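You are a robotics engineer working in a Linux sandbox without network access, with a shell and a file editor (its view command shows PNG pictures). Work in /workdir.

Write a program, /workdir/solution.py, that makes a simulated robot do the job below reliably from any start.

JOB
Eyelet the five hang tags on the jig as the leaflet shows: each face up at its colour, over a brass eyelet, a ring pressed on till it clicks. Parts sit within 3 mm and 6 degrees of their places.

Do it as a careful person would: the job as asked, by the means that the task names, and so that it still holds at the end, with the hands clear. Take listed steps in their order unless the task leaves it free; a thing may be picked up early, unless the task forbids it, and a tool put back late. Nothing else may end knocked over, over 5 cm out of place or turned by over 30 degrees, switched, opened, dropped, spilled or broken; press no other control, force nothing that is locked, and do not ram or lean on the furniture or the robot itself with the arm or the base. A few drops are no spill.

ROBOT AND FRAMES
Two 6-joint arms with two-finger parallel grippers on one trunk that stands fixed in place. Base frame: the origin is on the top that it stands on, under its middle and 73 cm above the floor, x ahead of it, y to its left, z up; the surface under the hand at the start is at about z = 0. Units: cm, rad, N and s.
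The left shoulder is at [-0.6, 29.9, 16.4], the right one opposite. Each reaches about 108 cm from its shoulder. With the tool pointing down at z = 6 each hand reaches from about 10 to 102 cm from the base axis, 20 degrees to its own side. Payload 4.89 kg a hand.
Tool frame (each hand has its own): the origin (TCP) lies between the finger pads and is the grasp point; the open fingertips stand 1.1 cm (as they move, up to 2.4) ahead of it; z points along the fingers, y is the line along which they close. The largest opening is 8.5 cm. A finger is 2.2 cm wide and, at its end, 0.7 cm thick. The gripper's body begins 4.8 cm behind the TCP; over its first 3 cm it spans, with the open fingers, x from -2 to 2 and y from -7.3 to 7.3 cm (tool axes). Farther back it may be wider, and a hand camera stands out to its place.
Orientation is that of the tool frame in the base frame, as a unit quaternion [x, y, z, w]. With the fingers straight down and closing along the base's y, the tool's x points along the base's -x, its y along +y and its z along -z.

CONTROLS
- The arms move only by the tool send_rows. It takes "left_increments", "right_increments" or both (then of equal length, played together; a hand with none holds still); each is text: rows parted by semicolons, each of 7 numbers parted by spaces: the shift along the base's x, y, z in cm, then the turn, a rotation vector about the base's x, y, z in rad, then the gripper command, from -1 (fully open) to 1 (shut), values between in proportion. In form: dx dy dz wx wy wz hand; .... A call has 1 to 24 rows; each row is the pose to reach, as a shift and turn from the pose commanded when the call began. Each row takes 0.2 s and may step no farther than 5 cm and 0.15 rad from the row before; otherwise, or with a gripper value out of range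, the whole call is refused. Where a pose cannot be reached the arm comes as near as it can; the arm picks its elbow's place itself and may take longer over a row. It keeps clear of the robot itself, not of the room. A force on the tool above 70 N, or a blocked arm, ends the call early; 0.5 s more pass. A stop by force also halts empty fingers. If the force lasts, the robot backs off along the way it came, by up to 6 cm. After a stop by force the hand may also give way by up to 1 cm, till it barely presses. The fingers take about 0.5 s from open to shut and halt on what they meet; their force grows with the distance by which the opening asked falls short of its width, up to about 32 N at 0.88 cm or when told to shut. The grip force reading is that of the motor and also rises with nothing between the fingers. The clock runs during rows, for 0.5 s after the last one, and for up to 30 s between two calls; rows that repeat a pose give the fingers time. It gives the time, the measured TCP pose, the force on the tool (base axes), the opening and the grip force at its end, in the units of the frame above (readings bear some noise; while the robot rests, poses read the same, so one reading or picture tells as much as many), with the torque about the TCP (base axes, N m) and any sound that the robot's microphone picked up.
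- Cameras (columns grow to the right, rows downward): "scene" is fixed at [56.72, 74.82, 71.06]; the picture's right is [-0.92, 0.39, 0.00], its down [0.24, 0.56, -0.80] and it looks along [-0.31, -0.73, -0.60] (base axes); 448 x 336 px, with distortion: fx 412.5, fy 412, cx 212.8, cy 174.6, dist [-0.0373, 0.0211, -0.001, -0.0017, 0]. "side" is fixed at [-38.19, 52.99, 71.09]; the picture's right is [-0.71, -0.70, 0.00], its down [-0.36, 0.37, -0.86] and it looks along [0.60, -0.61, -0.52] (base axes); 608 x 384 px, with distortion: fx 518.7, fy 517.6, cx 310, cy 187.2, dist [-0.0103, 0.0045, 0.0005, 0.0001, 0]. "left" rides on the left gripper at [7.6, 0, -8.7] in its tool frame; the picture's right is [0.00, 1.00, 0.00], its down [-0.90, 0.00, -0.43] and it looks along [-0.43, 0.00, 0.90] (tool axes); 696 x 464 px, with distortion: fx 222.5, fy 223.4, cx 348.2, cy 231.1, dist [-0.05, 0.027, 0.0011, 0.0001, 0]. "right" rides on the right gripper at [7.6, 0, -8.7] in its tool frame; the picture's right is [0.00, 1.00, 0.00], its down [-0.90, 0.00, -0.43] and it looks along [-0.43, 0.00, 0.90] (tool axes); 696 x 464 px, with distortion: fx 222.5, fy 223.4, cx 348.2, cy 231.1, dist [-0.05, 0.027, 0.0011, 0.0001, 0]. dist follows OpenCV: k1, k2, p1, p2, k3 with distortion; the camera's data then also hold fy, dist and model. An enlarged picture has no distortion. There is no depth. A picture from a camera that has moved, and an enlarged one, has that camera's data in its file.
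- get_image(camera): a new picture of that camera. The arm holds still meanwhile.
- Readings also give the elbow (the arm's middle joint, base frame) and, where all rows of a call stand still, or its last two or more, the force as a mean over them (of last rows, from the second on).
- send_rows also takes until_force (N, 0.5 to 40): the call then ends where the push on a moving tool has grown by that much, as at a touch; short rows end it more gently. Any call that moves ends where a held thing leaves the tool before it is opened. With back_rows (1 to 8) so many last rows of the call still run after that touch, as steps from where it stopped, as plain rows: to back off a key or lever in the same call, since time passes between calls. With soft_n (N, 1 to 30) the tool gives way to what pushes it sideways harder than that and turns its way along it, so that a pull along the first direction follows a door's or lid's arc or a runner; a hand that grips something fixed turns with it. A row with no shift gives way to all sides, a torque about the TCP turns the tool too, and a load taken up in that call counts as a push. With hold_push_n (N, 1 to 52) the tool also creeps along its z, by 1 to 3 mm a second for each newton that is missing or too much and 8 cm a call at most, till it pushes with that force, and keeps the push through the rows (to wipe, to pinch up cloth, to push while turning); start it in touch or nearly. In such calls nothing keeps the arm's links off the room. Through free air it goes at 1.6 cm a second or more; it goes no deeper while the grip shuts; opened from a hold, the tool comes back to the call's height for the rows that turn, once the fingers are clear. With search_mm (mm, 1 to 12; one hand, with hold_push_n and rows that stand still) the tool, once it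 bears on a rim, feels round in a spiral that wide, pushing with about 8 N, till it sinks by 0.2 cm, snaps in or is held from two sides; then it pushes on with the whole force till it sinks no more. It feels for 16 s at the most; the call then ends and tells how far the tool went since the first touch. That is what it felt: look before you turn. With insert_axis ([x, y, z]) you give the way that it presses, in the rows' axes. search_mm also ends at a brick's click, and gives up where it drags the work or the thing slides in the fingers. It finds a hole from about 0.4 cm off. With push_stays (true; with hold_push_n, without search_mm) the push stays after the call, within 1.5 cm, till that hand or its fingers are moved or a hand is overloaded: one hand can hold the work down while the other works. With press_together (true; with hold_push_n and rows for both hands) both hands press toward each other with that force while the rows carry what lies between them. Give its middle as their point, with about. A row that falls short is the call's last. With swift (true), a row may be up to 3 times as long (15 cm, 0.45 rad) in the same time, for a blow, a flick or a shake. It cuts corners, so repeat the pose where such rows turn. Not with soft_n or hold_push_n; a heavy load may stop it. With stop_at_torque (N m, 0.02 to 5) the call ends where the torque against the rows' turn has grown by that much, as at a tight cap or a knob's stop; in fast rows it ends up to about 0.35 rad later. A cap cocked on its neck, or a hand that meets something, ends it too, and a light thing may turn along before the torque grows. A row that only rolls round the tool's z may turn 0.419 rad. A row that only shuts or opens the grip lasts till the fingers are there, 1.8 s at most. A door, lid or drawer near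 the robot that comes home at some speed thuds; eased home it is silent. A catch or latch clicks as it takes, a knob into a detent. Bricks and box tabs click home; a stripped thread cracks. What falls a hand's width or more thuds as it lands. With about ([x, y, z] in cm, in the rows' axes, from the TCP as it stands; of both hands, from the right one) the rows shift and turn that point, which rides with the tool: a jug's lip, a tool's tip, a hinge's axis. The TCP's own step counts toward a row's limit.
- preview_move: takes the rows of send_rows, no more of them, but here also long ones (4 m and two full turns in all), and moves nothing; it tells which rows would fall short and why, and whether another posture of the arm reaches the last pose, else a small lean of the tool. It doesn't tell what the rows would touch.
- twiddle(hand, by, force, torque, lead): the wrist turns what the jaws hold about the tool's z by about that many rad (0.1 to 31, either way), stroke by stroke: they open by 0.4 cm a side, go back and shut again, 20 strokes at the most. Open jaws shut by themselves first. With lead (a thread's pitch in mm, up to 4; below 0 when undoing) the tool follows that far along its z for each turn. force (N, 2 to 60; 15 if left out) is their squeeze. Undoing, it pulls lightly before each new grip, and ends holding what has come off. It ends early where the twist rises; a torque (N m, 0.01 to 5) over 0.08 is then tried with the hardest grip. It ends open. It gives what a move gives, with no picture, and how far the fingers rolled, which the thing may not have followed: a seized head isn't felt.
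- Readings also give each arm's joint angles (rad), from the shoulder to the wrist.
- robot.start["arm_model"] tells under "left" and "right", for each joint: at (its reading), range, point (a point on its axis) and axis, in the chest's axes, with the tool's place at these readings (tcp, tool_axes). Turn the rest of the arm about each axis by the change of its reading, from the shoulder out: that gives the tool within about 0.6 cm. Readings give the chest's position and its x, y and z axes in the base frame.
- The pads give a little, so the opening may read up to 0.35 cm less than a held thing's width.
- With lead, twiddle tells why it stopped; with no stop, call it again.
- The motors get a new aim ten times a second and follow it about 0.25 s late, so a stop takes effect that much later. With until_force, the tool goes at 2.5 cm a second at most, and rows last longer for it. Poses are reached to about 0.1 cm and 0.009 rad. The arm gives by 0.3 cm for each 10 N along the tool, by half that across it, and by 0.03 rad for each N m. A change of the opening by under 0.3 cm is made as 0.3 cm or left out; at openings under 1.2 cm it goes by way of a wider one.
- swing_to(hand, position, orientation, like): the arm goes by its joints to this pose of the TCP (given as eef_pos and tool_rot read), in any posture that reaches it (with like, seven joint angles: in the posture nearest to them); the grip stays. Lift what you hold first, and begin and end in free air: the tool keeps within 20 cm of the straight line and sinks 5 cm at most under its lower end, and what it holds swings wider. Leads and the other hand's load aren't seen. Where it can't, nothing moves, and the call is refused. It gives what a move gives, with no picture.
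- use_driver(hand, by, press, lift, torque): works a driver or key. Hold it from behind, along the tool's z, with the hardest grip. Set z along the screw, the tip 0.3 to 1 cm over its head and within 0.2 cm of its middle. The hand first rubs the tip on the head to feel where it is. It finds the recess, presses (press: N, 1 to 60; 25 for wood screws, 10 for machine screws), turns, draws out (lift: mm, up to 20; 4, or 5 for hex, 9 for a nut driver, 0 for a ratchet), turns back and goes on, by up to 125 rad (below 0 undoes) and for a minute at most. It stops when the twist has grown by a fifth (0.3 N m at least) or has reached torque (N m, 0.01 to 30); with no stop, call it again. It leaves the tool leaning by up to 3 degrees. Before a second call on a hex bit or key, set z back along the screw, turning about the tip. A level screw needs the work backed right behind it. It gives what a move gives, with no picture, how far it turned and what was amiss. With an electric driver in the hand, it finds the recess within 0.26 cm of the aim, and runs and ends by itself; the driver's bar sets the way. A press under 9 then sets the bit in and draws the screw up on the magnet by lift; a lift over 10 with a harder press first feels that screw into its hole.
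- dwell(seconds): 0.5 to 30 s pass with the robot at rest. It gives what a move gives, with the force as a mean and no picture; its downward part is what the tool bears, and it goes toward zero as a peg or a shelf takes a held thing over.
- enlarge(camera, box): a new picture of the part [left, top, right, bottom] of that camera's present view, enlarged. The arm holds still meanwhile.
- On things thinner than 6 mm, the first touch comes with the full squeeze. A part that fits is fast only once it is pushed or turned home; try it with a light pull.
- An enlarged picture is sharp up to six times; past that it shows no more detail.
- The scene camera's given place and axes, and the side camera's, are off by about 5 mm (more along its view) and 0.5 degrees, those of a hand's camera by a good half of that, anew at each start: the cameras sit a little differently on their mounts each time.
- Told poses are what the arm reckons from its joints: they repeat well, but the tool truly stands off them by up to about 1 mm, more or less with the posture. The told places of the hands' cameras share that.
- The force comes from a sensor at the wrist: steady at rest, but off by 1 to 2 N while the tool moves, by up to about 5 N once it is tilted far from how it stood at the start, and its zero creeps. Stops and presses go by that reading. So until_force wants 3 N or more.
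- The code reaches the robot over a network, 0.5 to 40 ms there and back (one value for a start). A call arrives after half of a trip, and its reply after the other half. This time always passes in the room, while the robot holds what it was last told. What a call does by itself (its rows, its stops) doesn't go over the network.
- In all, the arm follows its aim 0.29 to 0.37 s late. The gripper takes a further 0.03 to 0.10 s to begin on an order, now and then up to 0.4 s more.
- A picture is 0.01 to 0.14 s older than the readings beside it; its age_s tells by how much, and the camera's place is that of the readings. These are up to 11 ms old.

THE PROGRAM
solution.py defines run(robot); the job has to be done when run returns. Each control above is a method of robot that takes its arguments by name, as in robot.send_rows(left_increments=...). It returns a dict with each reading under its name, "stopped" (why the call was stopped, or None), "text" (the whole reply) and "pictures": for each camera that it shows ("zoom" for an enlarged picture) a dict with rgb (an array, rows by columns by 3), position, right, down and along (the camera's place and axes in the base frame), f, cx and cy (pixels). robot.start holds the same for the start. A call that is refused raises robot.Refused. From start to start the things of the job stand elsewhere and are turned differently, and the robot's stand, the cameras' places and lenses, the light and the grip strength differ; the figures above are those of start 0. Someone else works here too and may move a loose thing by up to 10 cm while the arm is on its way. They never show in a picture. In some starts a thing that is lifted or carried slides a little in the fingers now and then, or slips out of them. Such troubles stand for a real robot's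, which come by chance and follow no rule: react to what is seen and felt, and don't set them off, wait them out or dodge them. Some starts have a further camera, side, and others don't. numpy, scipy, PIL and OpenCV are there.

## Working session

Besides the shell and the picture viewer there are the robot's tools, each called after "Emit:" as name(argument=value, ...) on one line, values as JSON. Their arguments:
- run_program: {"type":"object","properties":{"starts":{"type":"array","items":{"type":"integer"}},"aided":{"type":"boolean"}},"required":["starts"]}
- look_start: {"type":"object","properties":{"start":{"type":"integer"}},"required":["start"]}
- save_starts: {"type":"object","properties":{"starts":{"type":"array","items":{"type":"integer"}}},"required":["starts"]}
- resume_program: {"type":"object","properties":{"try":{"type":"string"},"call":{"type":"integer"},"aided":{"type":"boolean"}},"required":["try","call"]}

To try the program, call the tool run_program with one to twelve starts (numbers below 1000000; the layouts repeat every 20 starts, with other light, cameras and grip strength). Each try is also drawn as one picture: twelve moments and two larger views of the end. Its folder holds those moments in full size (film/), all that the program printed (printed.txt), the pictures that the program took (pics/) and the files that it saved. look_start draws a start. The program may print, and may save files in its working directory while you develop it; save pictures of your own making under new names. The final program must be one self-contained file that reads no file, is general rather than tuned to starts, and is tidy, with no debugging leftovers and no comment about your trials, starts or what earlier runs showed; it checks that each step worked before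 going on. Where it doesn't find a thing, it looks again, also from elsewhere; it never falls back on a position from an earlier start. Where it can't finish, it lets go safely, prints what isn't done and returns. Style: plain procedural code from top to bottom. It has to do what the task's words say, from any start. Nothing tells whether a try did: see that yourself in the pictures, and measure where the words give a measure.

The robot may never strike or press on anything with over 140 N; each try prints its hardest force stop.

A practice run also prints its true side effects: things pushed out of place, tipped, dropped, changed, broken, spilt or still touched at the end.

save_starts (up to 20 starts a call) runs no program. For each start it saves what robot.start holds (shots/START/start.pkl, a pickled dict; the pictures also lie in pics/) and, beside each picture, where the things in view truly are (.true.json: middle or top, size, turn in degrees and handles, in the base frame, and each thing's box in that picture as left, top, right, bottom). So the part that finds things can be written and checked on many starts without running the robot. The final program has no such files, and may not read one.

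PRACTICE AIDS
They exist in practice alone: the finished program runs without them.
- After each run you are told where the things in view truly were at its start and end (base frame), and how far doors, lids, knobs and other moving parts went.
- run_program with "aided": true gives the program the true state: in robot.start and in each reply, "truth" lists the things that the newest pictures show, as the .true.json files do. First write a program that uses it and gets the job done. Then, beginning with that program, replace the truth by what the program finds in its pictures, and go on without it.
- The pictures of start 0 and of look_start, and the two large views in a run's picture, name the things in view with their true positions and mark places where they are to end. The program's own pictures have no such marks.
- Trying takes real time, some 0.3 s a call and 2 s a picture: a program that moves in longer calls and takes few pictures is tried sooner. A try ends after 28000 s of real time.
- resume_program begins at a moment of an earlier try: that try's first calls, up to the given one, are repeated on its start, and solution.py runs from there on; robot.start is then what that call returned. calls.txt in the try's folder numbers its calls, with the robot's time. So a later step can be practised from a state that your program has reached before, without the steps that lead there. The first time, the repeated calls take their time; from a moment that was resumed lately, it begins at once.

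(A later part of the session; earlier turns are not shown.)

```bash
cd /workdir; mkdir -p dev; cat > dev/lay.py <<'E'
import pickle,json,numpy as np,cv2
ims=[]
for s in range(20):
    d=pickle.load(open(f'shots/{s}/start.pkl','rb'))
    T=json.load(open(f'shots/{s}/pics/000_scene.true.json'))['things']
    print('==',s,d['left_eef_pos'],d['left_tool_rot'],d['right_eef_pos'],d['right_tool_rot'],d['chest position'], d['pictures']['scene']['position'], d['pictures']['left']['f'],d['pictures']['right']['f'],d['pictures']['left']['rgb'].shape)
    names=sorted(set(t['name'] for t in T))
    for n in names:
        print('  ',n,[ (t['centre'],t['yaw']) if 'tag' in n or 'jig' in n else t['centre'][:2] for t in T if t['name']==n], [t['size'] for t in T if t['name']==n][0],[t['foot_top_z'] for t in T if t['name']==n][0])
    ims.append(cv2.resize(d['pictures']['scene']['rgb'],(448,336))[:,:,::-1])
for k in range(2):
    a=ims[k*12:k*12+12]
    while len(a)%4: a.append(a[0]*0)
    cv2.imwrite(f'dev/sc{k}.png',np.vstack([np.hstack(a[i:i+4]) for i in range(0,len(a),4)]))
E
python3 dev/lay.py
```

```text
== 0 [56.11, -0.4, 32.57] [0.0, 1.0, 0.0, 0.0] [59.83, -51.95, 29.3] [0.0, 1.0, 0.0, 0.0] [0.0, -0.01, 16.4] [56.72 74.82 71.06] 222.5 222.5 (464, 696, 3)
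   black snap ring [[29.9, -18.4], [32.3, -28.0], [32.7, -39.4], [41.6, -21.8], [42.2, -29.4]] [2.2, 2.1, 0.9] [0.6, 1.5]
   blue hang tag [([23.8, 21.0, 1.6], -93.0)] [4.2, 9.8, 0.2] [1.5, 1.7]
   brass eyelet [[23.8, -18.6], [16.3, -23.6], [17.2, -36.1], [26.3, -22.5], [26.6, -32.7]] [2.2, 2.1, 1.2] [0.6, 1.8]
   eyelet jig [([26.7, 0.7, 2.3], 41.0)] [33.0, 12.8, 3.3] [0.6, 3.9]
   green hang tag [([23.8, 35.4, 1.6], -88.0)] [4.2, 9.8, 0.2] [1.5, 1.7]
   red hang tag [([23.8, 28.2, 1.6], -87.0)] [4.2, 9.8, 0.2] [1.5, 1.7]
   white hang tag [([36.8, 28.2, 1.6], -89.0)] [4.2, 9.8, 0.2] [1.5, 1.7]
   yellow hang tag [([36.8, 21.0, 1.6], -92.0)] [4.2, 9.8, 0.2] [1.5, 1.7]
== 1 [47.16, -5.31, 29.17] [0.0, 1.0, 0.0, 0.0] [45.85, -51.15, 32.3] [-0.001, 1.0, -0.001, 0.001] [0.0, 0.0, 16.4] [62.4  58.96 78.65] 222.5 222.5 (464, 696, 3)
   black snap ring [[32.3, -22.5], [32.3, -28.0], [30.3, -35.4], [39.9, -20.7], [39.9, -31.5]] [2.2, 2.1, 0.9] [0.6, 1.5]
   blue hang tag [([23.8, 21.0, 1.6], -93.0)] [4.2, 9.8, 0.2] [1.5, 1.7]
   brass eyelet [[10.1, -21.6], [0.1, -25.2], [24.2, -34.6], [26.3, -22.5], [27.0, -29.0]] [2.2, 2.1, 1.2] [0.0, 1.2]
   eyelet jig [([24.5, 0.5, 2.1], 8.0)] [33.0, 12.8, 3.3] [0.3, 3.9]
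   green hang tag [([23.8, 35.4, 1.6], -88.0)] [4.2, 9.8, 0.2] [1.5, 1.7]
   red hang tag [([23.8, 28.2, 1.6], -87.0)] [4.2, 9.8, 0.2] [1.5, 1.7]
   white hang tag [([36.8, 28.2, 1.6], -89.0)] [4.2, 9.8, 0.2] [1.5, 1.7]
   yellow hang tag [([36.8, 21.0, 1.6], -92.0)] [4.2, 9.8, 0.2] [1.5, 1.7]
== 2 [55.09, 10.67, 25.72] [0.0, 1.0, 0.0, 0.0] [61.12, -47.04, 31.35] [0.001, 1.0, 0.0, 0.0] [-0.01, -0.01, 16.39] [ 2.29 84.44 69.12] 222.5 222.5 (464, 696, 3)
   black snap ring [[34.9, -15.4], [36.0, -22.8], [33.4, -31.5], [42.6, -16.1], [43.6, -26.2]] [2.2, 2.1, 0.9] [0.6, 1.5]
   blue hang tag [([28.8, 26.0, 1.6], -93.0)] [4.2, 9.8, 0.2] [1.5, 1.7]
   brass eyelet [[21.4, -18.3], [15.9, -16.9], [23.2, -32.3], [27.4, -17.2], [31.3, -23.0]] [2.2, 2.1, 1.2] [0.6, 1.8]
   eyelet jig [([28.9, 6.9, 2.2], 144.0)] [33.0, 12.8, 3.3] [0.3, 4.0]
   green hang tag [([28.8, 40.4, 1.6], -88.0)] [4.2, 9.8, 0.2] [1.5, 1.7]
   red hang tag [([28.8, 33.2, 1.6], -87.0)] [4.2, 9.8, 0.2] [1.5, 1.7]
   white hang tag [([41.8, 33.2, 1.6], -89.0)] [4.2, 9.8, 0.2] [1.5, 1.7]
   yellow hang tag [([41.8, 26.0, 1.6], -92.0)] [4.2, 9.8, 0.2] [1.5, 1.7]
== 3 [55.37, 9.03, 32.11] [0.0, 1.0, 0.0, 0.0] [62.84, -44.81, 30.22] [0.0, 1.0, 0.001, 0.0] [-0.01, 0.01, 16.4] [62.99 79.26 71.35] 222.5 222.5 (464, 696, 3)
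   black snap ring [[37.3, -17.5], [37.3, -23.0], [36.2, -36.9], [42.8, -17.5], [43.2, -23.9]] [2.2, 2.1, 0.9] [0.6, 1.5]
   blue hang tag [([28.8, 26.0, 1.6], -93.0)] [4.2, 9.8, 0.2] [1.5, 1.7]
   brass eyelet [[23.2, -17.4], [15.0, -14.9], [24.3, -30.2], [31.3, -17.5], [29.2, -24.8]] [2.2, 2.1, 1.2] [0.6, 1.8]
   eyelet jig [([27.2, 4.5, 2.1], 146.0)] [33.0, 12.8, 3.3] [0.3, 4.0]
   green hang tag [([28.8, 40.4, 1.6], -88.0)] [4.2, 9.8, 0.2] [1.5, 1.7]
   red hang tag [([28.8, 33.2, 1.6], -87.0)] [4.2, 9.8, 0.2] [1.5, 1.7]
   white hang tag [([41.8, 33.2, 1.6], -89.0)] [4.2, 9.8, 0.2] [1.5, 1.7]
   yellow hang tag [([41.8, 26.0, 1.6], -92.0)] [4.2, 9.8, 0.2] [1.5, 1.7]
== 4 [53.24, 17.56, 30.42] [0.001, 1.0, 0.0, 0.0] [53.36, -27.97, 32.47] [-0.001, 1.0, 0.0, 0.001] [-0.01, -0.01, 16.4] [ 33.   -45.73  94.22] 222.5 222.5 (464, 696, 3)
   black snap ring [[37.3, -12.5], [37.3, -18.0], [35.4, -22.8], [42.3, -5.1], [45.2, -15.1]] [2.2, 2.1, 0.9] [0.6, 1.5]
   blue hang tag [([28.8, 31.0, 1.6], -93.0)] [4.2, 9.8, 0.2] [1.5, 1.7]
   brass eyelet [[12.9, -8.3], [20.3, -21.2], [29.7, -27.4], [31.3, -12.5], [31.3, -18.0]] [2.2, 2.1, 1.2] [0.0, 1.2]
   eyelet jig [([29.6, 9.0, 2.3], -90.0)] [33.0, 12.8, 3.3] [0.6, 3.9]
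   green hang tag [([28.8, 45.4, 1.6], -88.0)] [4.2, 9.8, 0.2] [1.5, 1.7]
   red hang tag [([28.8, 38.2, 1.6], -87.0)] [4.2, 9.8, 0.2] [1.5, 1.7]
   white hang tag [([41.8, 38.2, 1.6], -89.0)] [4.2, 9.8, 0.2] [1.5, 1.7]
   yellow hang tag [([41.8, 31.0, 1.6], -92.0)] [4.2, 9.8, 0.2] [1.5, 1.7]
== 5 [51.73, 21.6, 27.92] [0.0, 1.0, 0.001, 0.0] [59.42, -23.68, 25.92] [0.0, 1.0, 0.0, 0.0] [-0.0, 0.0, 16.42] [ 29.09 -41.95  92.33] 222.5 222.5 (464, 696, 3)
   black snap ring [[36.7, -14.2], [37.2, -19.6], [37.3, -23.5], [43.5, -5.7], [47.9, -17.4]] [2.2, 2.1, 0.9] [0.6, 1.5]
   blue hang tag [([28.8, 31.0, 1.6], -93.0)] [4.2, 9.8, 0.2] [1.5, 1.7]
   brass eyelet [[26.0, -9.9], [25.8, -18.0], [27.5, -25.2], [31.3, -12.5], [30.8, -16.9]] [2.2, 2.1, 1.2] [0.6, 1.8]
   eyelet jig [([28.8, 8.2, 2.1], -179.0)] [33.0, 12.8, 3.3] [0.3, 3.9]
   green hang tag [([28.8, 45.4, 1.6], -88.0)] [4.2, 9.8, 0.2] [1.5, 1.7]
   red hang tag [([28.8, 38.2, 1.6], -87.0)] [4.2, 9.8, 0.2] [1.5, 1.7]
   white hang tag [([41.8, 38.2, 1.6], -89.0)] [4.2, 9.8, 0.2] [1.5, 1.7]
   yellow hang tag [([41.8, 31.0, 1.6], -92.0)] [4.2, 9.8, 0.2] [1.5, 1.7]
== 6 [55.91, -4.56, 31.67] [0.0, 1.0, 0.0, 0.0] [45.36, -43.21, 30.48] [0.0, 1.0, -0.001, 0.0] [0.01, 0.01, 16.4] [60.13 62.17 73.69] 222.5 222.5 (464, 696, 3)
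   black snap ring [[32.3, -22.5], [31.4, -28.8], [31.8, -37.6], [40.4, -20.5], [38.1, -31.6]] [2.2, 2.1, 0.9] [0.6, 1.5]
   blue hang tag [([23.8, 21.0, 1.6], -93.0)] [4.2, 9.8, 0.2] [1.5, 1.7]
   brass eyelet [[15.4, -22.5], [3.7, -22.2], [16.3, -34.6], [26.3, -22.5], [26.3, -28.0]] [2.2, 2.1, 1.2] [0.0, 2.2]
   eyelet jig [([24.6, -1.0, 2.3], -90.0)] [33.0, 12.8, 3.3] [0.6, 3.9]
   green hang tag [([23.8, 35.4, 1.6], -88.0)] [4.2, 9.8, 0.2] [1.5, 1.7]
   red hang tag [([23.8, 28.2, 1.6], -87.0)] [4.2, 9.8, 0.2] [1.5, 1.7]
   white hang tag [([36.8, 28.2, 1.6], -89.0)] [4.2, 9.8, 0.2] [1.5, 1.7]
   yellow hang tag [([36.8, 21.0, 1.6], -92.0)] [4.2, 9.8, 0.2] [1.5, 1.7]
== 7 [38.61, -3.79, 33.39] [0.001, 1.0, 0.0, 0.0] [47.49, -58.04, 28.41] [-0.001, 1.0, 0.0, 0.0] [-0.02, -0.01, 16.39] [54.6  67.42 74.05] 222.5 222.5 (464, 696, 3)
   black snap ring [[30.4, -22.5], [31.0, -29.1], [32.0, -35.9], [40.7, -20.5], [36.7, -27.0]] [2.2, 2.1, 0.9] [0.6, 1.5]
   blue hang tag [([23.8, 21.0, 1.6], -93.0)] [4.2, 9.8, 0.2] [1.5, 1.7]
   brass eyelet [[10.4, -19.5], [8.8, -29.5], [4.6, -29.6], [26.3, -22.5], [26.3, -28.0]] [2.2, 2.1, 1.2] [0.0, 1.2]
   eyelet jig [([24.3, -8.4, 2.1], 174.0)] [33.0, 12.8, 3.3] [0.3, 3.9]
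   green hang tag [([23.8, 35.4, 1.6], -88.0)] [4.2, 9.8, 0.2] [1.5, 1.7]
   red hang tag [([23.8, 28.2, 1.6], -87.0)] [4.2, 9.8, 0.2] [1.5, 1.7]
   white hang tag [([36.8, 28.2, 1.6], -89.0)] [4.2, 9.8, 0.2] [1.5, 1.7]
   yellow hang tag [([36.8, 21.0, 1.6], -92.0)] [4.2, 9.8, 0.2] [1.5, 1.7]
== 8 [47.39, -2.63, 26.93] [0.0, 1.0, 0.0, 0.0] [45.88, -44.8, 34.07] [0.0, 1.0, 0.0, 0.0] [0.01, 0.03, 16.4] [47.49 73.99 70.64] 222.5 222.5 (464, 696, 3)
   black snap ring [[32.3, -22.5], [32.3, -28.0], [27.9, -36.8], [41.4, -19.6], [37.8, -30.3]] [2.2, 2.1, 0.9] [0.6, 1.5]
   blue hang tag [([23.8, 21.0, 1.6], -93.0)] [4.2, 9.8, 0.2] [1.5, 1.7]
   brass eyelet [[16.0, -21.5], [4.2, -20.6], [14.8, -32.2], [26.3, -22.5], [26.3, -28.0]] [2.2, 2.1, 1.2] [0.6, 1.8]
   eyelet jig [([24.6, -1.0, 2.3], -90.0)] [33.0, 12.8, 3.3] [0.6, 3.9]
   green hang tag [([23.8, 35.4, 1.6], -88.0)] [4.2, 9.8, 0.2] [1.5, 1.7]
   red hang tag [([23.8, 28.2, 1.6], -87.0)] [4.2, 9.8, 0.2] [1.5, 1.7]
   white hang tag [([36.8, 28.2, 1.6], -89.0)] [4.2, 9.8, 0.2] [1.5, 1.7]
   yellow hang tag [([36.8, 21.0, 1.6], -92.0)] [4.2, 9.8, 0.2] [1.5, 1.7]
== 9 [38.35, -6.15, 29.38] [0.0, 1.0, 0.0, 0.0] [27.95, -76.0, 28.68] [0.0, 1.0, 0.0, 0.0] [-0.0, 0.02, 16.41] [  45.24 -104.83   72.03] 222.5 222.5 (464, 696, 3)
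   black snap ring [[37.3, -32.5], [37.3, -38.0], [35.1, -46.6], [41.5, -29.4], [43.7, -36.8]] [2.2, 2.1, 0.9] [0.6, 1.5]
   blue hang tag [([28.8, 11.0, 1.6], -93.0)] [4.2, 9.8, 0.2] [1.5, 1.7]
   brass eyelet [[25.7, -34.1], [21.4, -38.5], [22.7, -56.8], [31.3, -32.5], [32.2, -41.1]] [2.2, 2.1, 1.2] [0.6, 1.8]
   eyelet jig [([27.3, -11.0, 2.1], -26.0)] [33.0, 12.8, 3.3] [0.3, 4.0]
   green hang tag [([28.8, 25.4, 1.6], -88.0)] [4.2, 9.8, 0.2] [1.5, 1.7]
   red hang tag [([28.8, 18.2, 1.6], -87.0)] [4.2, 9.8, 0.2] [1.5, 1.7]
   white hang tag [([41.8, 18.2, 1.6], -89.0)] [4.2, 9.8, 0.2] [1.5, 1.7]
   yellow hang tag [([41.8, 11.0, 1.6], -92.0)] [4.2, 9.8, 0.2] [1.5, 1.7]
== 10 [58.51, 13.23, 28.57] [0.0, 1.0, 0.0, 0.0] [61.97, -37.2, 35.52] [0.001, 1.0, -0.001, -0.001] [0.0, -0.01, 16.4] [ 28.93 103.87  45.47] 222.5 222.5 (464, 696, 3)
   black snap ring [[32.3, -17.5], [31.1, -25.1], [33.0, -34.2], [41.9, -15.9], [39.8, -24.3]] [2.2, 2.1, 0.9] [0.6, 1.5]
   blue hang tag [([23.8, 26.0, 1.6], -93.0)] [4.2, 9.8, 0.2] [1.5, 1.7]
   brass eyelet [[16.8, -14.6], [3.1, -13.1], [17.5, -30.0], [25.2, -18.0], [26.1, -24.2]] [2.2, 2.1, 1.2] [0.6, 1.8]
   eyelet jig [([25.6, 10.2, 2.1], 5.0)] [33.0, 12.8, 3.3] [0.3, 3.9]
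   green hang tag [([23.8, 40.4, 1.6], -88.0)] [4.2, 9.8, 0.2] [1.5, 1.7]
   red hang tag [([23.8, 33.2, 1.6], -87.0)] [4.2, 9.8, 0.2] [1.5, 1.7]
   white hang tag [([36.8, 33.2, 1.6], -89.0)] [4.2, 9.8, 0.2] [1.5, 1.7]
   yellow hang tag [([36.8, 26.0, 1.6], -92.0)] [4.2, 9.8, 0.2] [1.5, 1.7]
== 11 [55.96, 4.06, 33.93] [0.0, 1.0, 0.0, 0.0] [55.34, -47.81, 28.25] [0.001, 1.0, 0.0, 0.0] [0.0, 0.01, 16.4] [-10.     0.12  83.7 ] 222.5 222.5 (464, 696, 3)
   black snap ring [[31.6, -19.8], [31.0, -29.9], [30.1, -38.6], [37.8, -22.5], [41.3, -26.4]] [2.2, 2.1, 0.9] [0.6, 1.5]
   blue hang tag [([23.8, 21.0, 1.6], -93.0)] [4.2, 9.8, 0.2] [1.5, 1.7]
   brass eyelet [[14.4, -22.0], [15.4, -31.6], [20.7, -39.6], [22.9, -23.2], [26.3, -28.0]] [2.2, 2.1, 1.2] [0.0, 1.2]
   eyelet jig [([25.6, 2.1, 2.1], 2.0)] [33.0, 12.8, 3.3] [0.3, 3.9]
   green hang tag [([23.8, 35.4, 1.6], -88.0)] [4.2, 9.8, 0.2] [1.5, 1.7]
   red hang tag [([23.8, 28.2, 1.6], -87.0)] [4.2, 9.8, 0.2] [1.5, 1.7]
   white hang tag [([36.8, 28.2, 1.6], -89.0)] [4.2, 9.8, 0.2] [1.5, 1.7]
   yellow hang tag [([36.8, 21.0, 1.6], -92.0)] [4.2, 9.8, 0.2] [1.5, 1.7]
== 12 [60.24, 10.75, 25.3] [0.0, 1.0, 0.0, 0.0] [46.7, -42.88, 27.6] [0.0, 1.0, 0.0, 0.0] [-0.0, -0.01, 16.4] [  7.24 -29.82 103.18] 222.5 222.5 (464, 696, 3)
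   black snap ring [[37.3, -17.5], [37.0, -28.4], [34.6, -35.4], [42.8, -17.5], [42.0, -29.0]] [2.2, 2.1, 0.9] [0.6, 1.5]
   blue hang tag [([28.8, 26.0, 1.6], -93.0)] [4.2, 9.8, 0.2] [1.5, 1.7]
   brass eyelet [[14.0, -23.0], [21.5, -23.5], [22.0, -32.5], [31.3, -17.5], [31.3, -23.0]] [2.2, 2.1, 1.2] [0.0, 1.2]
   eyelet jig [([26.9, 1.8, 2.1], 148.0)] [33.0, 12.8, 3.3] [0.3, 4.0]
   green hang tag [([28.8, 40.4, 1.6], -88.0)] [4.2, 9.8, 0.2] [1.5, 1.7]
   red hang tag [([28.8, 33.2, 1.6], -87.0)] [4.2, 9.8, 0.2] [1.5, 1.7]
   white hang tag [([41.8, 33.2, 1.6], -89.0)] [4.2, 9.8, 0.2] [1.5, 1.7]
   yellow hang tag [([41.8, 26.0, 1.6], -92.0)] [4.2, 9.8, 0.2] [1.5, 1.7]
== 13 [55.97, 4.61, 31.51] [-0.001, 1.0, 0.0, 0.0] [41.79, -46.0, 26.36] [0.0, 1.0, 0.0, 0.0] [0.0, -0.02, 16.4] [54.36 61.37 73.61] 222.5 222.5 (464, 696, 3)
   black snap ring [[37.3, -22.5], [37.3, -28.0], [37.5, -38.3], [45.0, -24.0], [42.8, -28.0]] [2.2, 2.1, 0.9] [0.6, 1.5]
   blue hang tag [([28.8, 21.0, 1.6], -93.0)] [4.2, 9.8, 0.2] [1.5, 1.7]
   brass eyelet [[20.0, -23.3], [21.5, -28.2], [20.4, -34.0], [30.4, -21.6], [31.5, -26.2]] [2.2, 2.1, 1.2] [-0.2, 2.1]
   eyelet jig [([29.6, -1.0, 2.3], -90.0)] [33.0, 12.8, 3.3] [0.6, 3.9]
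   green hang tag [([28.8, 35.4, 1.6], -88.0)] [4.2, 9.8, 0.2] [1.5, 1.7]
   red hang tag [([28.8, 28.2, 1.6], -87.0)] [4.2, 9.8, 0.2] [1.5, 1.7]
   white hang tag [([41.8, 28.2, 1.6], -89.0)] [4.2, 9.8, 0.2] [1.5, 1.7]
   yellow hang tag [([41.8, 21.0, 1.6], -92.0)] [4.2, 9.8, 0.2] [1.5, 1.7]
== 14 [47.5, -1.5, 25.62] [-0.001, 1.0, 0.0, 0.0] [40.9, -46.97, 35.43] [0.0, 1.0, 0.0, 0.0] [0.0, -0.0, 16.41] [44.56 68.29 73.48] 222.5 222.5 (464, 696, 3)
   black snap ring [[32.8, -21.2], [32.3, -28.0], [33.0, -36.3], [34.8, -12.0], [37.8, -28.0]] [2.2, 2.1, 0.9] [0.6, 1.5]
   blue hang tag [([23.8, 21.0, 1.6], -93.0)] [4.2, 9.8, 0.2] [1.5, 1.7]
   brass eyelet [[12.7, -24.1], [20.8, -28.0], [14.8, -34.5], [26.3, -22.5], [25.4, -30.8]] [2.2, 2.1, 1.2] [0.0, 1.2]
   eyelet jig [([24.6, -1.0, 2.3], -90.0)] [33.0, 12.8, 3.3] [0.6, 3.9]
   green hang tag [([23.8, 35.4, 1.6], -88.0)] [4.2, 9.8, 0.2] [1.5, 1.7]
   red hang tag [([23.8, 28.2, 1.6], -87.0)] [4.2, 9.8, 0.2] [1.5, 1.7]
   white hang tag [([36.8, 28.2, 1.6], -89.0)] [4.2, 9.8, 0.2] [1.5, 1.7]
   yellow hang tag [([36.8, 21.0, 1.6], -92.0)] [4.2, 9.8, 0.2] [1.5, 1.7]
== 15 [38.69, -3.48, 34.74] [0.0, 1.0, 0.0, 0.0] [30.74, -77.96, 30.83] [-0.001, 1.0, 0.0, 0.0] [-0.0, -0.01, 16.39] [-9.87e+00 -3.00e-02  8.38e+01] 222.5 222.5 (464, 696, 3)
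   black snap ring [[32.3, -27.5], [32.3, -33.0], [29.4, -45.6], [36.4, -29.3], [40.9, -34.0]] [2.2, 2.1, 0.9] [0.6, 1.5]
   blue hang tag [([23.8, 16.0, 1.6], -93.0)] [4.2, 9.8, 0.2] [1.5, 1.7]
   brass eyelet [[20.8, -27.5], [20.8, -33.0], [16.6, -37.6], [24.8, -25.9], [26.3, -33.0]] [2.2, 2.1, 1.2] [0.6, 1.8]
   eyelet jig [([24.6, -6.0, 2.3], -90.0)] [33.0, 12.8, 3.3] [0.6, 3.9]
   green hang tag [([23.8, 30.4, 1.6], -88.0)] [4.2, 9.8, 0.2] [1.5, 1.7]
   red hang tag [([23.8, 23.2, 1.6], -87.0)] [4.2, 9.8, 0.2] [1.5, 1.7]
   white hang tag [([36.8, 23.2, 1.6], -89.0)] [4.2, 9.8, 0.2] [1.5, 1.7]
   yellow hang tag [([36.8, 16.0, 1.6], -92.0)] [4.2, 9.8, 0.2] [1.5, 1.7]
== 16 [55.36, 9.13, 26.26] [0.0, 1.0, 0.0, 0.0] [46.33, -31.65, 35.72] [0.001, 1.0, -0.001, 0.0] [-0.0, -0.01, 16.38] [ 8.55 78.22 60.87] 222.5 222.5 (464, 696, 3)
   black snap ring [[37.3, -17.5], [37.3, -23.0], [33.8, -38.0], [47.1, -15.9], [42.6, -32.0]] [2.2, 2.1, 0.9] [0.6, 1.5]
   blue hang tag [([28.8, 26.0, 1.6], -93.0)] [4.2, 9.8, 0.2] [1.5, 1.7]
   brass eyelet [[14.3, -20.7], [27.3, -19.5], [22.2, -34.0], [32.9, -16.8], [33.5, -24.3]] [2.2, 2.1, 1.2] [0.0, 1.2]
   eyelet jig [([29.2, 2.1, 2.1], -154.0)] [33.0, 12.8, 3.3] [0.3, 4.0]
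   green hang tag [([28.8, 40.4, 1.6], -88.0)] [4.2, 9.8, 0.2] [1.5, 1.7]
   red hang tag [([28.8, 33.2, 1.6], -87.0)] [4.2, 9.8, 0.2] [1.5, 1.7]
   white hang tag [([41.8, 33.2, 1.6], -89.0)] [4.2, 9.8, 0.2] [1.5, 1.7]
   yellow hang tag [([41.8, 26.0, 1.6], -92.0)] [4.2, 9.8, 0.2] [1.5, 1.7]
== 17 [54.83, 11.63, 26.91] [0.001, 1.0, 0.0, 0.0] [49.43, -38.28, 31.65] [-0.001, 1.0, -0.001, 0.0] [-0.01, -0.0, 16.4] [23.4  84.05 68.04] 222.5 222.5 (464, 696, 3)
   black snap ring [[36.3, -17.4], [37.3, -23.0], [35.4, -33.5], [47.4, -17.9], [46.4, -23.7]] [2.2, 2.1, 0.9] [0.6, 1.5]
   blue hang tag [([28.8, 26.0, 1.6], -93.0)] [4.2, 9.8, 0.2] [1.5, 1.7]
   brass eyelet [[23.4, -15.2], [12.8, -25.5], [17.3, -30.9], [28.1, -18.1], [32.2, -21.6]] [2.2, 2.1, 1.2] [0.6, 1.8]
   eyelet jig [([28.1, 8.2, 2.1], -150.0)] [33.0, 12.8, 3.3] [0.3, 4.0]
   green hang tag [([28.8, 40.4, 1.6], -88.0)] [4.2, 9.8, 0.2] [1.5, 1.7]
   red hang tag [([28.8, 33.2, 1.6], -87.0)] [4.2, 9.8, 0.2] [1.5, 1.7]
   white hang tag [([41.8, 33.2, 1.6], -89.0)] [4.2, 9.8, 0.2] [1.5, 1.7]
   yellow hang tag [([41.8, 26.0, 1.6], -92.0)] [4.2, 9.8, 0.2] [1.5, 1.7]
== 18 [55.71, 6.76, 32.9] [0.0, 1.0, 0.0, 0.0] [52.71, -45.9, 35.15] [0.0, 1.0, 0.0, 0.0] [0.01, -0.01, 16.38] [ 26.1  -87.31  69.48] 222.5 222.5 (464, 696, 3)
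   black snap ring [[32.3, -22.5], [32.3, -28.0], [32.3, -33.5], [39.9, -15.4], [37.8, -28.0]] [2.2, 2.1, 0.9] [0.6, 1.5]
   blue hang tag [([23.8, 21.0, 1.6], -93.0)] [4.2, 9.8, 0.2] [1.5, 1.7]
   brass eyelet [[19.3, -20.8], [19.1, -25.5], [18.9, -34.8], [26.3, -22.5], [28.8, -27.6]] [2.2, 2.1, 1.2] [0.6, 1.8]
   eyelet jig [([24.6, -1.0, 2.3], -90.0)] [33.0, 12.8, 3.3] [0.6, 3.9]
   green hang tag [([23.8, 35.4, 1.6], -88.0)] [4.2, 9.8, 0.2] [1.5, 1.7]
   red hang tag [([23.8, 28.2, 1.6], -87.0)] [4.2, 9.8, 0.2] [1.5, 1.7]
   white hang tag [([36.8, 28.2, 1.6], -89.0)] [4.2, 9.8, 0.2] [1.5, 1.7]
   yellow hang tag [([36.8, 21.0, 1.6], -92.0)] [4.2, 9.8, 0.2] [1.5, 1.7]
== 19 [62.62, 5.56, 25.18] [0.0, 1.0, 0.0, 0.001] [54.94, -52.21, 31.88] [0.001, 1.0, 0.0, 0.001] [-0.02, -0.0, 16.4] [57.87 74.02 66.41] 222.5 222.5 (464, 696, 3)
   black snap ring [[32.3, -22.5], [32.3, -28.0], [28.3, -39.2], [38.3, -19.0], [36.7, -25.8]] [2.2, 2.1, 0.9] [0.6, 1.5]
   blue hang tag [([23.8, 21.0, 1.6], -93.0)] [4.2, 9.8, 0.2] [1.5, 1.7]
   brass eyelet [[20.8, -22.5], [16.9, -24.3], [21.6, -29.6], [26.3, -22.5], [26.3, -28.0]] [2.2, 2.1, 1.2] [0.6, 1.8]
   eyelet jig [([25.7, 1.5, 2.3], -139.0)] [33.0, 12.8, 3.3] [0.6, 3.9]
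   green hang tag [([23.8, 35.4, 1.6], -88.0)] [4.2, 9.8, 0.2] [1.5, 1.7]
   red hang tag [([23.8, 28.2, 1.6], -87.0)] [4.2, 9.8, 0.2] [1.5, 1.7]
   white hang tag [([36.8, 28.2, 1.6], -89.0)] [4.2, 9.8, 0.2] [1.5, 1.7]
   yellow hang tag [([36.8, 21.0, 1.6], -92.0)] [4.2, 9.8, 0.2] [1.5, 1.7]
```

View /workdir/dev/sc0.png

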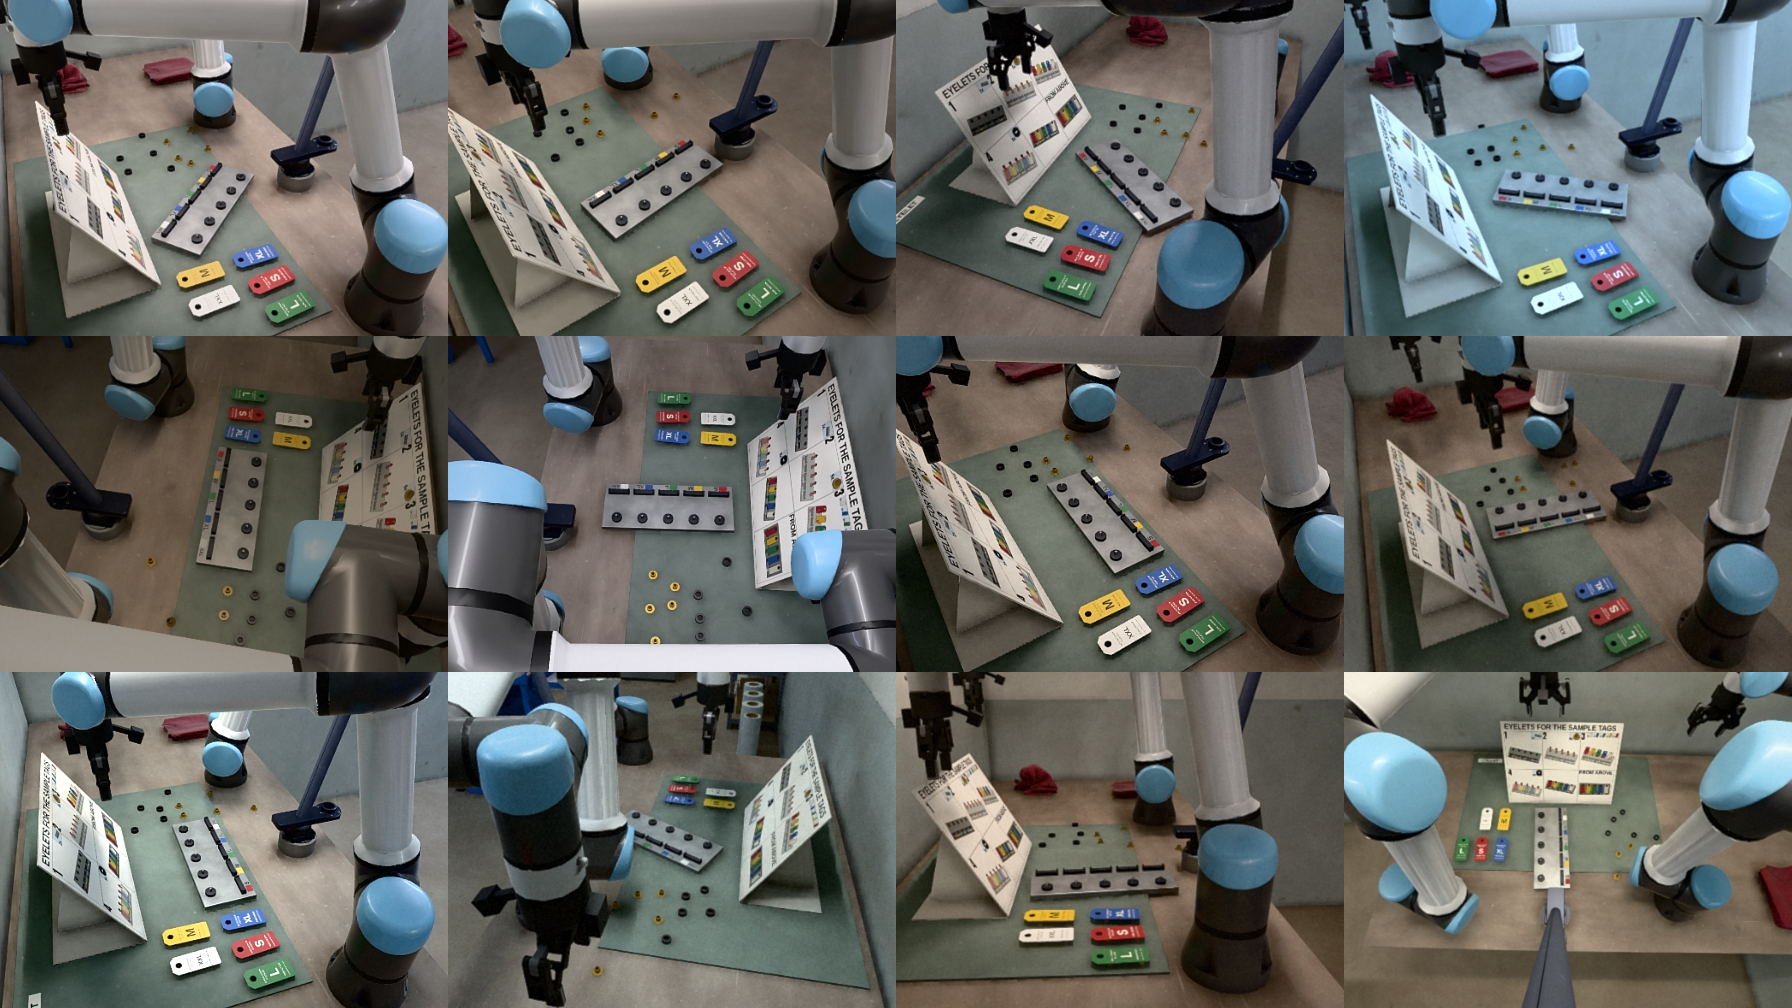

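View /workdir/dev/sc1.png

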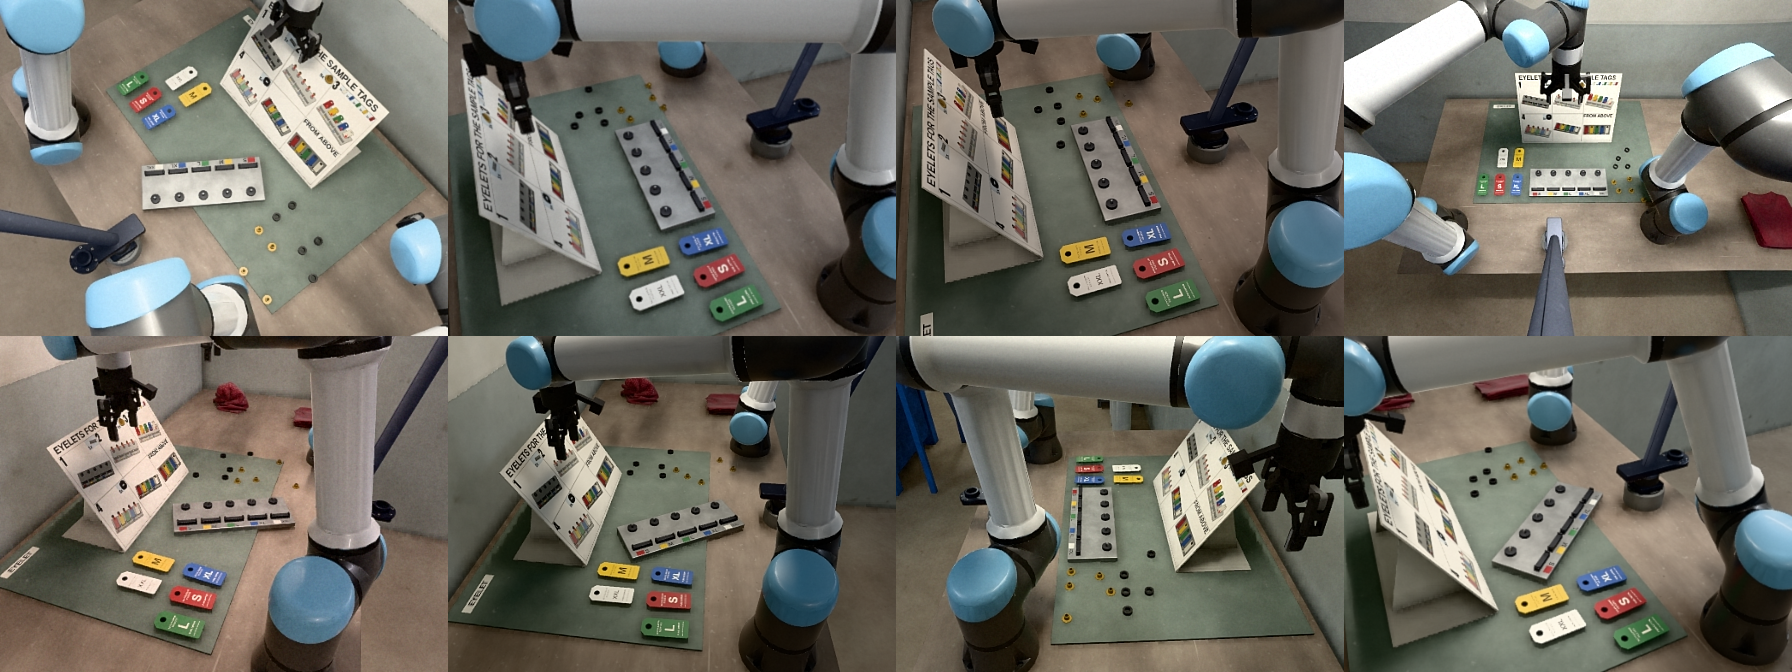

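```bash
cd /workdir; cat > dev/base.py <<'E'
import numpy as np, cv2, pickle
from scipy.spatial.transform import Rotation as Rot
S={}
def down(yaw=0.0, pitch=0.0):
    return Rot.from_euler('z',yaw)*Rot.from_euler('y',pitch)*Rot.from_quat([0,1,0,0])
def init(robot):
    S['robot']=robot; S['last']=robot.start
    for h in ('left','right'):
        S[h]=dict(p=np.array(robot.start[h+'_eef_pos'],float),R=Rot.from_quat(robot.start[h+'_tool_rot']),g=-1.0)
def go(h,p=None,R=None,g=None,step=4.0,hold=0,**kw):
    robot=S['robot']; s=S[h]
    p=s['p'] if p is None else np.array(p,float); R=s['R'] if R is None else R; g=s['g'] if g is None else g
    while True:
        d=p-s['p']; w=(R*s['R'].inv()).as_rotvec()
        n=max(1,int(np.ceil(max(np.linalg.norm(d)/step,np.linalg.norm(w)/0.14))))
        m=min(n,24-hold)
        rows=[list(d*k/n)+list(w*k/n)+[g] for k in list(range(1,m+1))+[m]*hold]
        r=getattr(robot,'send_rows')(**{h+'_increments':';'.join(' '.join('%.4f'%v for v in x) for x in rows)},**kw)
        S['last']=r
        s['p']=s['p']+d*m/n; s['R']=Rot.from_rotvec(w*m/n)*s['R']; s['g']=g
        if r['stopped']:
            s['p']=np.array(r[h+'_eef_pos'],float)
        if r['stopped'] or m==n: break
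    print(h,'go',np.round(p,2),'->',r[h+'_eef_pos'],'F',r[h+'_force'],'w',r[h+'_width'],r[h+'_grasp_force'],r['stopped'],list(r.get('pictures',{})))
    return r
def project(c,P):
    P=np.asarray(P,float)-c['position']
    x=P@c['right']/(P@c['along']); y=P@c['down']/(P@c['along'])
    if 'dist' in c and c['dist'] is not None:
        k1,k2,p1,p2,k3=c['dist']; r2=x*x+y*y; k=1+k1*r2+k2*r2*r2+k3*r2**3
        x,y=x*k+2*p1*x*y+p2*(r2+2*x*x), y*k+p1*(r2+2*y*y)+2*p2*x*y
    return np.stack([c['f']*x+c['cx'],c.get('fy',c['f'])*y+c['cy']],-1)
def zoom(h,c,P,half):
    u,v=project(c,P)
    r=S['robot'].enlarge(camera=h,box=[int(u-half*1.5),int(v-half),int(u+half*1.5),int(v+half)])
    z=r['pictures']['zoom']; print('zoom',{k:(v.shape if k=='rgb' else v) for k,v in z.items()}); print(r['text'])
    return z
def pic(h):
    return S['robot'].get_image(camera=h)['pictures'][h]
E
cat dev/base.py > solution.py; cat >> solution.py <<'E'
def run(robot):
    init(robot)
    T=robot.start['truth']; print(T)
    r=go('left',[50,0,36]); print(r['text']); print(r.keys())
    go('left',[30,0,30],down(0,-0.6))
    c=pic('left')
    zoom('left',c,[52,0,12],130)
    zoom('left',c,[52,10,17],50)
    zoom('left',c,[52,0,17],50)
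    zoom('left',c,[52,-12,17],50)
    zoom('left',c,[48,10,7],50)
    zoom('left',c,[48,0,7],50)
    zoom('left',c,[48,-12,7],50)
    go('left',[26,0,18],down(0,0.44))
    c=pic('left')
    zoom('left',c,[26.7,0.7,2],130)
    zoom('left',c,[26.7,0.7,2],50)
    go('left',[26,0,8],down(0,0))
    c=pic('left')
    zoom('left',c,[26.7,0.7,2],100)
    go('left',[26,0,18],down(0,0))
    go('left',[30,28,18],down(0,0))
    c=pic('left')
    go('left',[34,21,6],down(0,0))
    c=pic('left')
    zoom('left',c,[36.8,21,1.6],100)
    go('left',[34,21,20],down(0,0))
    go('right',[32,-30,25]);c=pic('right')
    go('right',[28,-30,6]);c=pic('right')
    zoom('right',c,[26.6,-32.7,1.2],40)
    zoom('right',c,[32.3,-28,1.2],40)
E
```

```text
(no output)
```

Emit:
run_program(starts=[0], aided=true)

```text
start 0: the program ran to its end; ended at 17 s after 30 calls; force stops 0; side effects: none; picture: runs/002_start0/film.png
truly, at the start (base frame, cm): eyelet jig middle [26.7, 0.7, 2.3], turned 41.0 degrees; brass eyelet middle [23.8, -18.6, 1.2], turned 43.0 degrees; red hang tag middle [23.8, 28.2, 1.6], turned -87.0 degrees; brass eyelet middle [16.3, -23.6, 1.2], turned 29.0 degrees; yellow hang tag middle [36.8, 21.0, 1.6], turned -92.0 degrees; brass eyelet middle [17.2, -36.1, 1.2], turned 40.0 degrees; green hang tag middle [23.8, 35.4, 1.6], turned -88.0 degrees; brass eyelet middle [26.3, -22.5, 1.2], turned -90.0 degrees; blue hang tag middle [23.8, 21.0, 1.6], turned -93.0 degrees; brass eyelet middle [26.6, -32.7, 1.2], turned -49.0 degrees; white hang tag middle [36.8, 28.2, 1.6], turned -89.0 degrees; black snap ring middle [29.9, -18.4, 1.1], turned 82.0 degrees; black snap ring middle [32.3, -28.0, 1.1], turned -90.0 degrees; black snap ring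 middle [32.7, -39.4, 1.1], turned -7.0 degrees; black snap ring middle [41.6, -21.8, 1.1], turned -16.0 degrees; black snap ring middle [42.2, -29.4, 1.1], turned -73.0 degrees
truly, at the end (base frame, cm): eyelet jig middle [26.7, 0.7, 2.3], turned 41.0 degrees; brass eyelet middle [23.8, -18.6, 1.2], turned 43.0 degrees; red hang tag middle [23.8, 28.2, 1.6], turned -87.0 degrees; brass eyelet middle [16.3, -23.6, 1.2], turned 29.0 degrees; yellow hang tag middle [36.8, 21.0, 1.6], turned -92.0 degrees; brass eyelet middle [17.2, -36.1, 1.2], turned 40.0 degrees; green hang tag middle [23.8, 35.4, 1.6], turned -88.0 degrees; brass eyelet middle [26.3, -22.5, 1.2], turned -90.0 degrees; blue hang tag middle [23.8, 21.0, 1.6], turned -93.0 degrees; brass eyelet middle [26.6, -32.7, 1.2], turned -49.0 degrees; white hang tag middle [36.8, 28.2, 1.6], turned -89.0 degrees; black snap ring middle [29.9, -18.4, 1.1], turned 82.0 degrees; black snap ring middle [32.3, -28.0, 1.1], turned -90.0 degrees; black snap ring middle [32.7, -39.4, 1.1], turned -7.0 degrees; black snap ring middle [41.6, -21.8, 1.1], turned -16.0 degrees; black snap ring middle [42.2, -29.4, 1.1], turned -73.0 degrees
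.6, 0.0] w 8.51 0.0 None []
zoom {'position': array([22.85,  0.04, 29.08]), 'right': array([ 8.0e-04,  1.0e+00, -1.1e-03]), 'down': array([ 1.0e+00, -8.0e-04,  5.9e-03]), 'along': array([ 0.0059, -0.0011, -1.    ]), 'f': 386.8, 'cx': 339.5, 'cy': 178.0, 'age_s': 0.021, 'rgb': (460, 696, 3)}
1.74 times; it has an f, cx and cy of its own
zoom {'position': array([22.85,  0.04, 29.08]), 'right': array([ 8.0e-04,  1.0e+00, -1.1e-03]), 'down': array([ 1.0e+00, -8.0e-04,  5.9e-03]), 'along': array([ 0.0059, -0.0011, -1.    ]), 'f': 1017.3, 'cx': 325.6, 'cy': 92.2, 'age_s': 0.031, 'rgb': (460, 696, 3)}
4.57 times; it has an f, cx and cy of its own
left go [26.  0.  8.] -> [26.05, -0.02, 8.03] F [-0.3, -0.3, 0.3] w 8.51 0.0 None []
zoom {'position': array([18.39,  0.02, 16.66]), 'right': array([-0.0039,  1.    , -0.0018]), 'down': array([0.9021, 0.0043, 0.4314]), 'along': array([ 0.4314, -0.    , -0.9021]), 'f': 502.4, 'cx': 327.3, 'cy': 195.9, 'age_s': 0.044, 'rgb': (460, 696, 3)}
2.26 times; it has an f, cx and cy of its own
left go [26.  0. 18.] -> [25.96, 0.04, 18.02] F [-0.2, 0.0, -0.1] w 8.51 0.0 None []
left go [30. 28. 18.] -> [30.0, 27.94, 18.0] F [0.0, -0.4, -0.4] w 8.51 0.0 None []
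left go [34. 21.  6.] -> [34.0, 21.01, 5.98] F [0.0, -0.1, -0.1] w 8.51 0.0 None []
zoom {'position': array([26.35, 21.01, 14.61]), 'right': array([-3.9e-03,  1.0e+00,  6.0e-04]), 'down': array([0.9025, 0.0033, 0.4308]), 'along': array([ 0.4308,  0.0021, -0.9025]), 'f': 502.9, 'cx': 350.9, 'cy': 110.6, 'age_s': 0.045, 'rgb': (460, 696, 3)}
2.26 times; it has an f, cx and cy of its own
left go [34. 21. 20.] -> [34.01, 21.0, 20.01] F [0.0, 0.1, -0.3] w 8.51 0.2 None []
right go [ 32. -30.  25.] -> [31.93, -29.98, 24.95] F [0.5, -0.3, 0.2] w 8.51 0.0 None []
right go [ 28. -30.   6.] -> [27.98, -30.02, 5.98] F [0.4, 0.1, 0.6] w 8.51 0.0 None []
zoom {'position': array([ 20.35, -30.01,  14.72]), 'right': array([3.e-04, 1.e+00, 9.e-04]), 'down': array([ 9.026e-01, -7.000e-04,  4.306e-01]), 'along': array([ 4.306e-01,  7.000e-04, -9.026e-01]), 'f': 1269.9, 'cx': 586.3, 'cy': 248.0, 'age_s': 0.048, 'rgb': (460, 696, 3)}
5.71 times; it has an f, cx and cy of its own
zoom {'position': array([ 20.35, -30.01,  14.73]), 'right': array([2.e-04, 1.e+00, 8.e-04]), 'down': array([ 9.025e-01, -6.000e-04,  4.307e-01]), 'along': array([ 4.307e-01,  7.000e-04, -9.025e-01]), 'f': 1262.3, 'cx': 204.9, 'cy': -129.4, 'age_s': 0.035, 'rgb': (460, 696, 3)}
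5.67 times; it has an f, cx and cy of its own
```

```bash
cd /workdir; ls runs/002_start0 runs/002_start0/pics | grep -v json; head -c 5000 runs/002_start0/printed.txt | tail -c 2500; cat runs/002_start0/calls.txt
```

```text
runs/002_start0:
calls.txt
film
film.png
pics
printed.txt
solution.py

runs/002_start0/pics:
000_left.png
000_right.png
000_scene.png
000_side.png
003_left.png
004_zoom.png
005_zoom.png
006_zoom.png
007_zoom.png
008_zoom.png
009_zoom.png
010_zoom.png
013_left.png
014_zoom.png
015_zoom.png
017_left.png
018_zoom.png
021_left.png
024_left.png
025_zoom.png
028_right.png
031_right.png
032_zoom.png
033_zoom.png
_eef_pos: [59.83, -51.95, 29.29]
right_tool_rot: [0.0, 1.0, 0.0, 0.0]
right_force: [-0.2, 0.2, 0.0]
right_ft_torque: [-0.02, -0.03, -0.01]
right_width: 8.51
right_grasp_force: 0.2
right_joint angles: [-0.431, 0.099, 0.0, 1.604, 1.703, 1.571, -0.429]
right_elbow: [10.08, -43.09, 58.69]
left joints allow a turn about the tool's z of: [3.491, -2.443]
chest position: [0.0, -0.01, 16.4]
chest axes: [[1.0, 0.0, 0.0], [0.0, 1.0, 0.0], [0.0, 0.0, 1.0]]
dict_keys(['stopped', 'text', 't', 'left_eef_pos', 'left_tool_rot', 'left_force', 'left_ft_torque', 'left_width', 'left_grasp_force', 'left_joint angles', 'left_elbow', 'right_eef_pos', 'right_tool_rot', 'right_force', 'right_ft_torque', 'right_width', 'right_grasp_force', 'right_joint angles', 'right_elbow', "left joints allow a turn about the tool's z of", 'chest position', 'chest axes', 'truth', 'pictures'])
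left go [30.  0. 30.] -> [29.93, 0.0, 30.06] F [-0.9, -2.5, -0.6] w 8.51 0.0 None []
zoom {'position': array([18.73,  0.05, 32.83]), 'right': array([0.e+00, 1.e+00, 4.e-04]), 'down': array([ 4.983e-01, -3.000e-04,  8.670e-01]), 'along': array([ 8.670e-01,  2.000e-04, -4.983e-01]), 'f': 386.2, 'cx': 350.1, 'cy': 246.5, 'age_s': 0.032, 'rgb': (460, 696, 3)}
1.74 times; it has an f, cx and cy of its own
zoom {'position': array([18.73,  0.05, 32.83]), 'right': array([0.e+00, 1.e+00, 4.e-04]), 'down': array([ 4.983e-01, -3.000e-04,  8.670e-01]), 'along': array([ 8.670e-01,  2.000e-04, -4.983e-01]), 'f': 1009.6, 'cx': 71.3, 'cy': 152.4, 'age_s': 0.042, 'rgb': (460, 696, 3)}
4.54 times; it has an f, cx and cy of its own
zoom {'position': array([18.73,  0.05, 32.83]), 'right': array([0.e+00, 1.e+00, 4.e-04]), 'down': array([ 4.983e-01, -4.000e-04,  8.670e-01]), 'along': array([ 8.670e-01,  2.000e-04, -4.983e-01]), 'f': 1018.4, 'cx': 353.4, 'cy': 151.9, 'age_s': 0.052, 'rgb': (460, 696, 3)}
4.58 times; it has an f, cx and cy of its own
zoom {'position': array([18.73,  0.05, 32.83]), 'right': array([1.e-04, 1.e+00, 5.e-04]), 'down': array([ 4.983e-01, -5.000e-04,  8.670e-01]), 'along': array([ 8.670e-01,  2.000e-04, -4.983e-01]), 'f': 1007.7, 'cx': 685.8, 'cy': 152.6, 'age_s': 0.029, 'rgb': (460, 696, 3)}
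4.53 times; it has an f, cx and cy of its own
zoom {'position': array([18.73,  0.05, 32.83]), 'right': array([1.e-04, 1.e+00, 6.e-04]), 'down': array([ 4.983e-01, -5.000e-04,  8.670e-01]), 'along': array([ 8.670e-01,  2.000e-04, -4.983e-01]), 'f': 1005.8, 'cx': 85.3, 'cy': 442.2, 'age_s': 0.039, 'rgb': (460, 696, 3)}
1 1.1 s send_rows
2 2.9 s send_rows
3 2.9 s get_image
4 2.9 s enlarge
5 2.9 s enlarge
6 2.9 s enlarge
7 2.9 s enlarge
8 2.9 s enlarge
9 2.9 s enlarge
10 3.0 s enlarge
11 5.2 s send_rows
12 5.2 s get_image
13 5.2 s enlarge
14 5.2 s enlarge
15 6.6 s send_rows
16 6.6 s get_image
17 6.7 s enlarge
18 7.9 s send_rows
19 10.1 s send_rows
20 10.1 s get_image
21 11.5 s send_rows
22 11.6 s get_image
23 11.6 s enlarge
24 13.0 s send_rows
25 15.4 s send_rows
26 15.4 s get_image
27 17.0 s send_rows
28 17.0 s get_image
29 17.1 s enlarge
30 17.1 s enlarge
```

```bash
cd /workdir; cat > dev/mont.py <<'E'
import sys,cv2,numpy as np
# mont.py out cols scale[r] files...
out,cols,sc=sys.argv[1],int(sys.argv[2]),sys.argv[3]
rot=sc.endswith('r'); sc=float(sc.rstrip('r'))
ims=[]
for f in sys.argv[4:]:
    im=cv2.imread(f)
    if rot: im=im[::-1,::-1].copy()
    im=cv2.resize(im,None,fx=sc,fy=sc,interpolation=cv2.INTER_AREA if sc<1 else cv2.INTER_CUBIC)
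    cv2.putText(im,f.split('/')[-1][:-4],(3,14),0,0.45,(255,0,255),1)
    ims.append(im)
H=max(i.shape[0] for i in ims);W=max(i.shape[1] for i in ims)
ims=[cv2.copyMakeBorder(i,0,H-i.shape[0],0,W-i.shape[1],0) for i in ims]
while len(ims)%cols: ims.append(ims[0]*0)
cv2.imwrite(out,np.vstack([np.hstack(ims[i:i+cols]) for i in range(0,len(ims),cols)]))
E
P=runs/002_start0/pics; python3 dev/mont.py dev/m.png 3 0.95r $P/00[5-9]_zoom.png $P/010_zoom.png; python3 dev/mont.py dev/m2.png 3 0.95 $P/014_zoom.png $P/015_zoom.png $P/018_zoom.png $P/021_left.png $P/025_zoom.png $P/028_right.png $P/031_right.png $P/032_zoom.png $P/033_zoom.png
```

```text
(no output)
```

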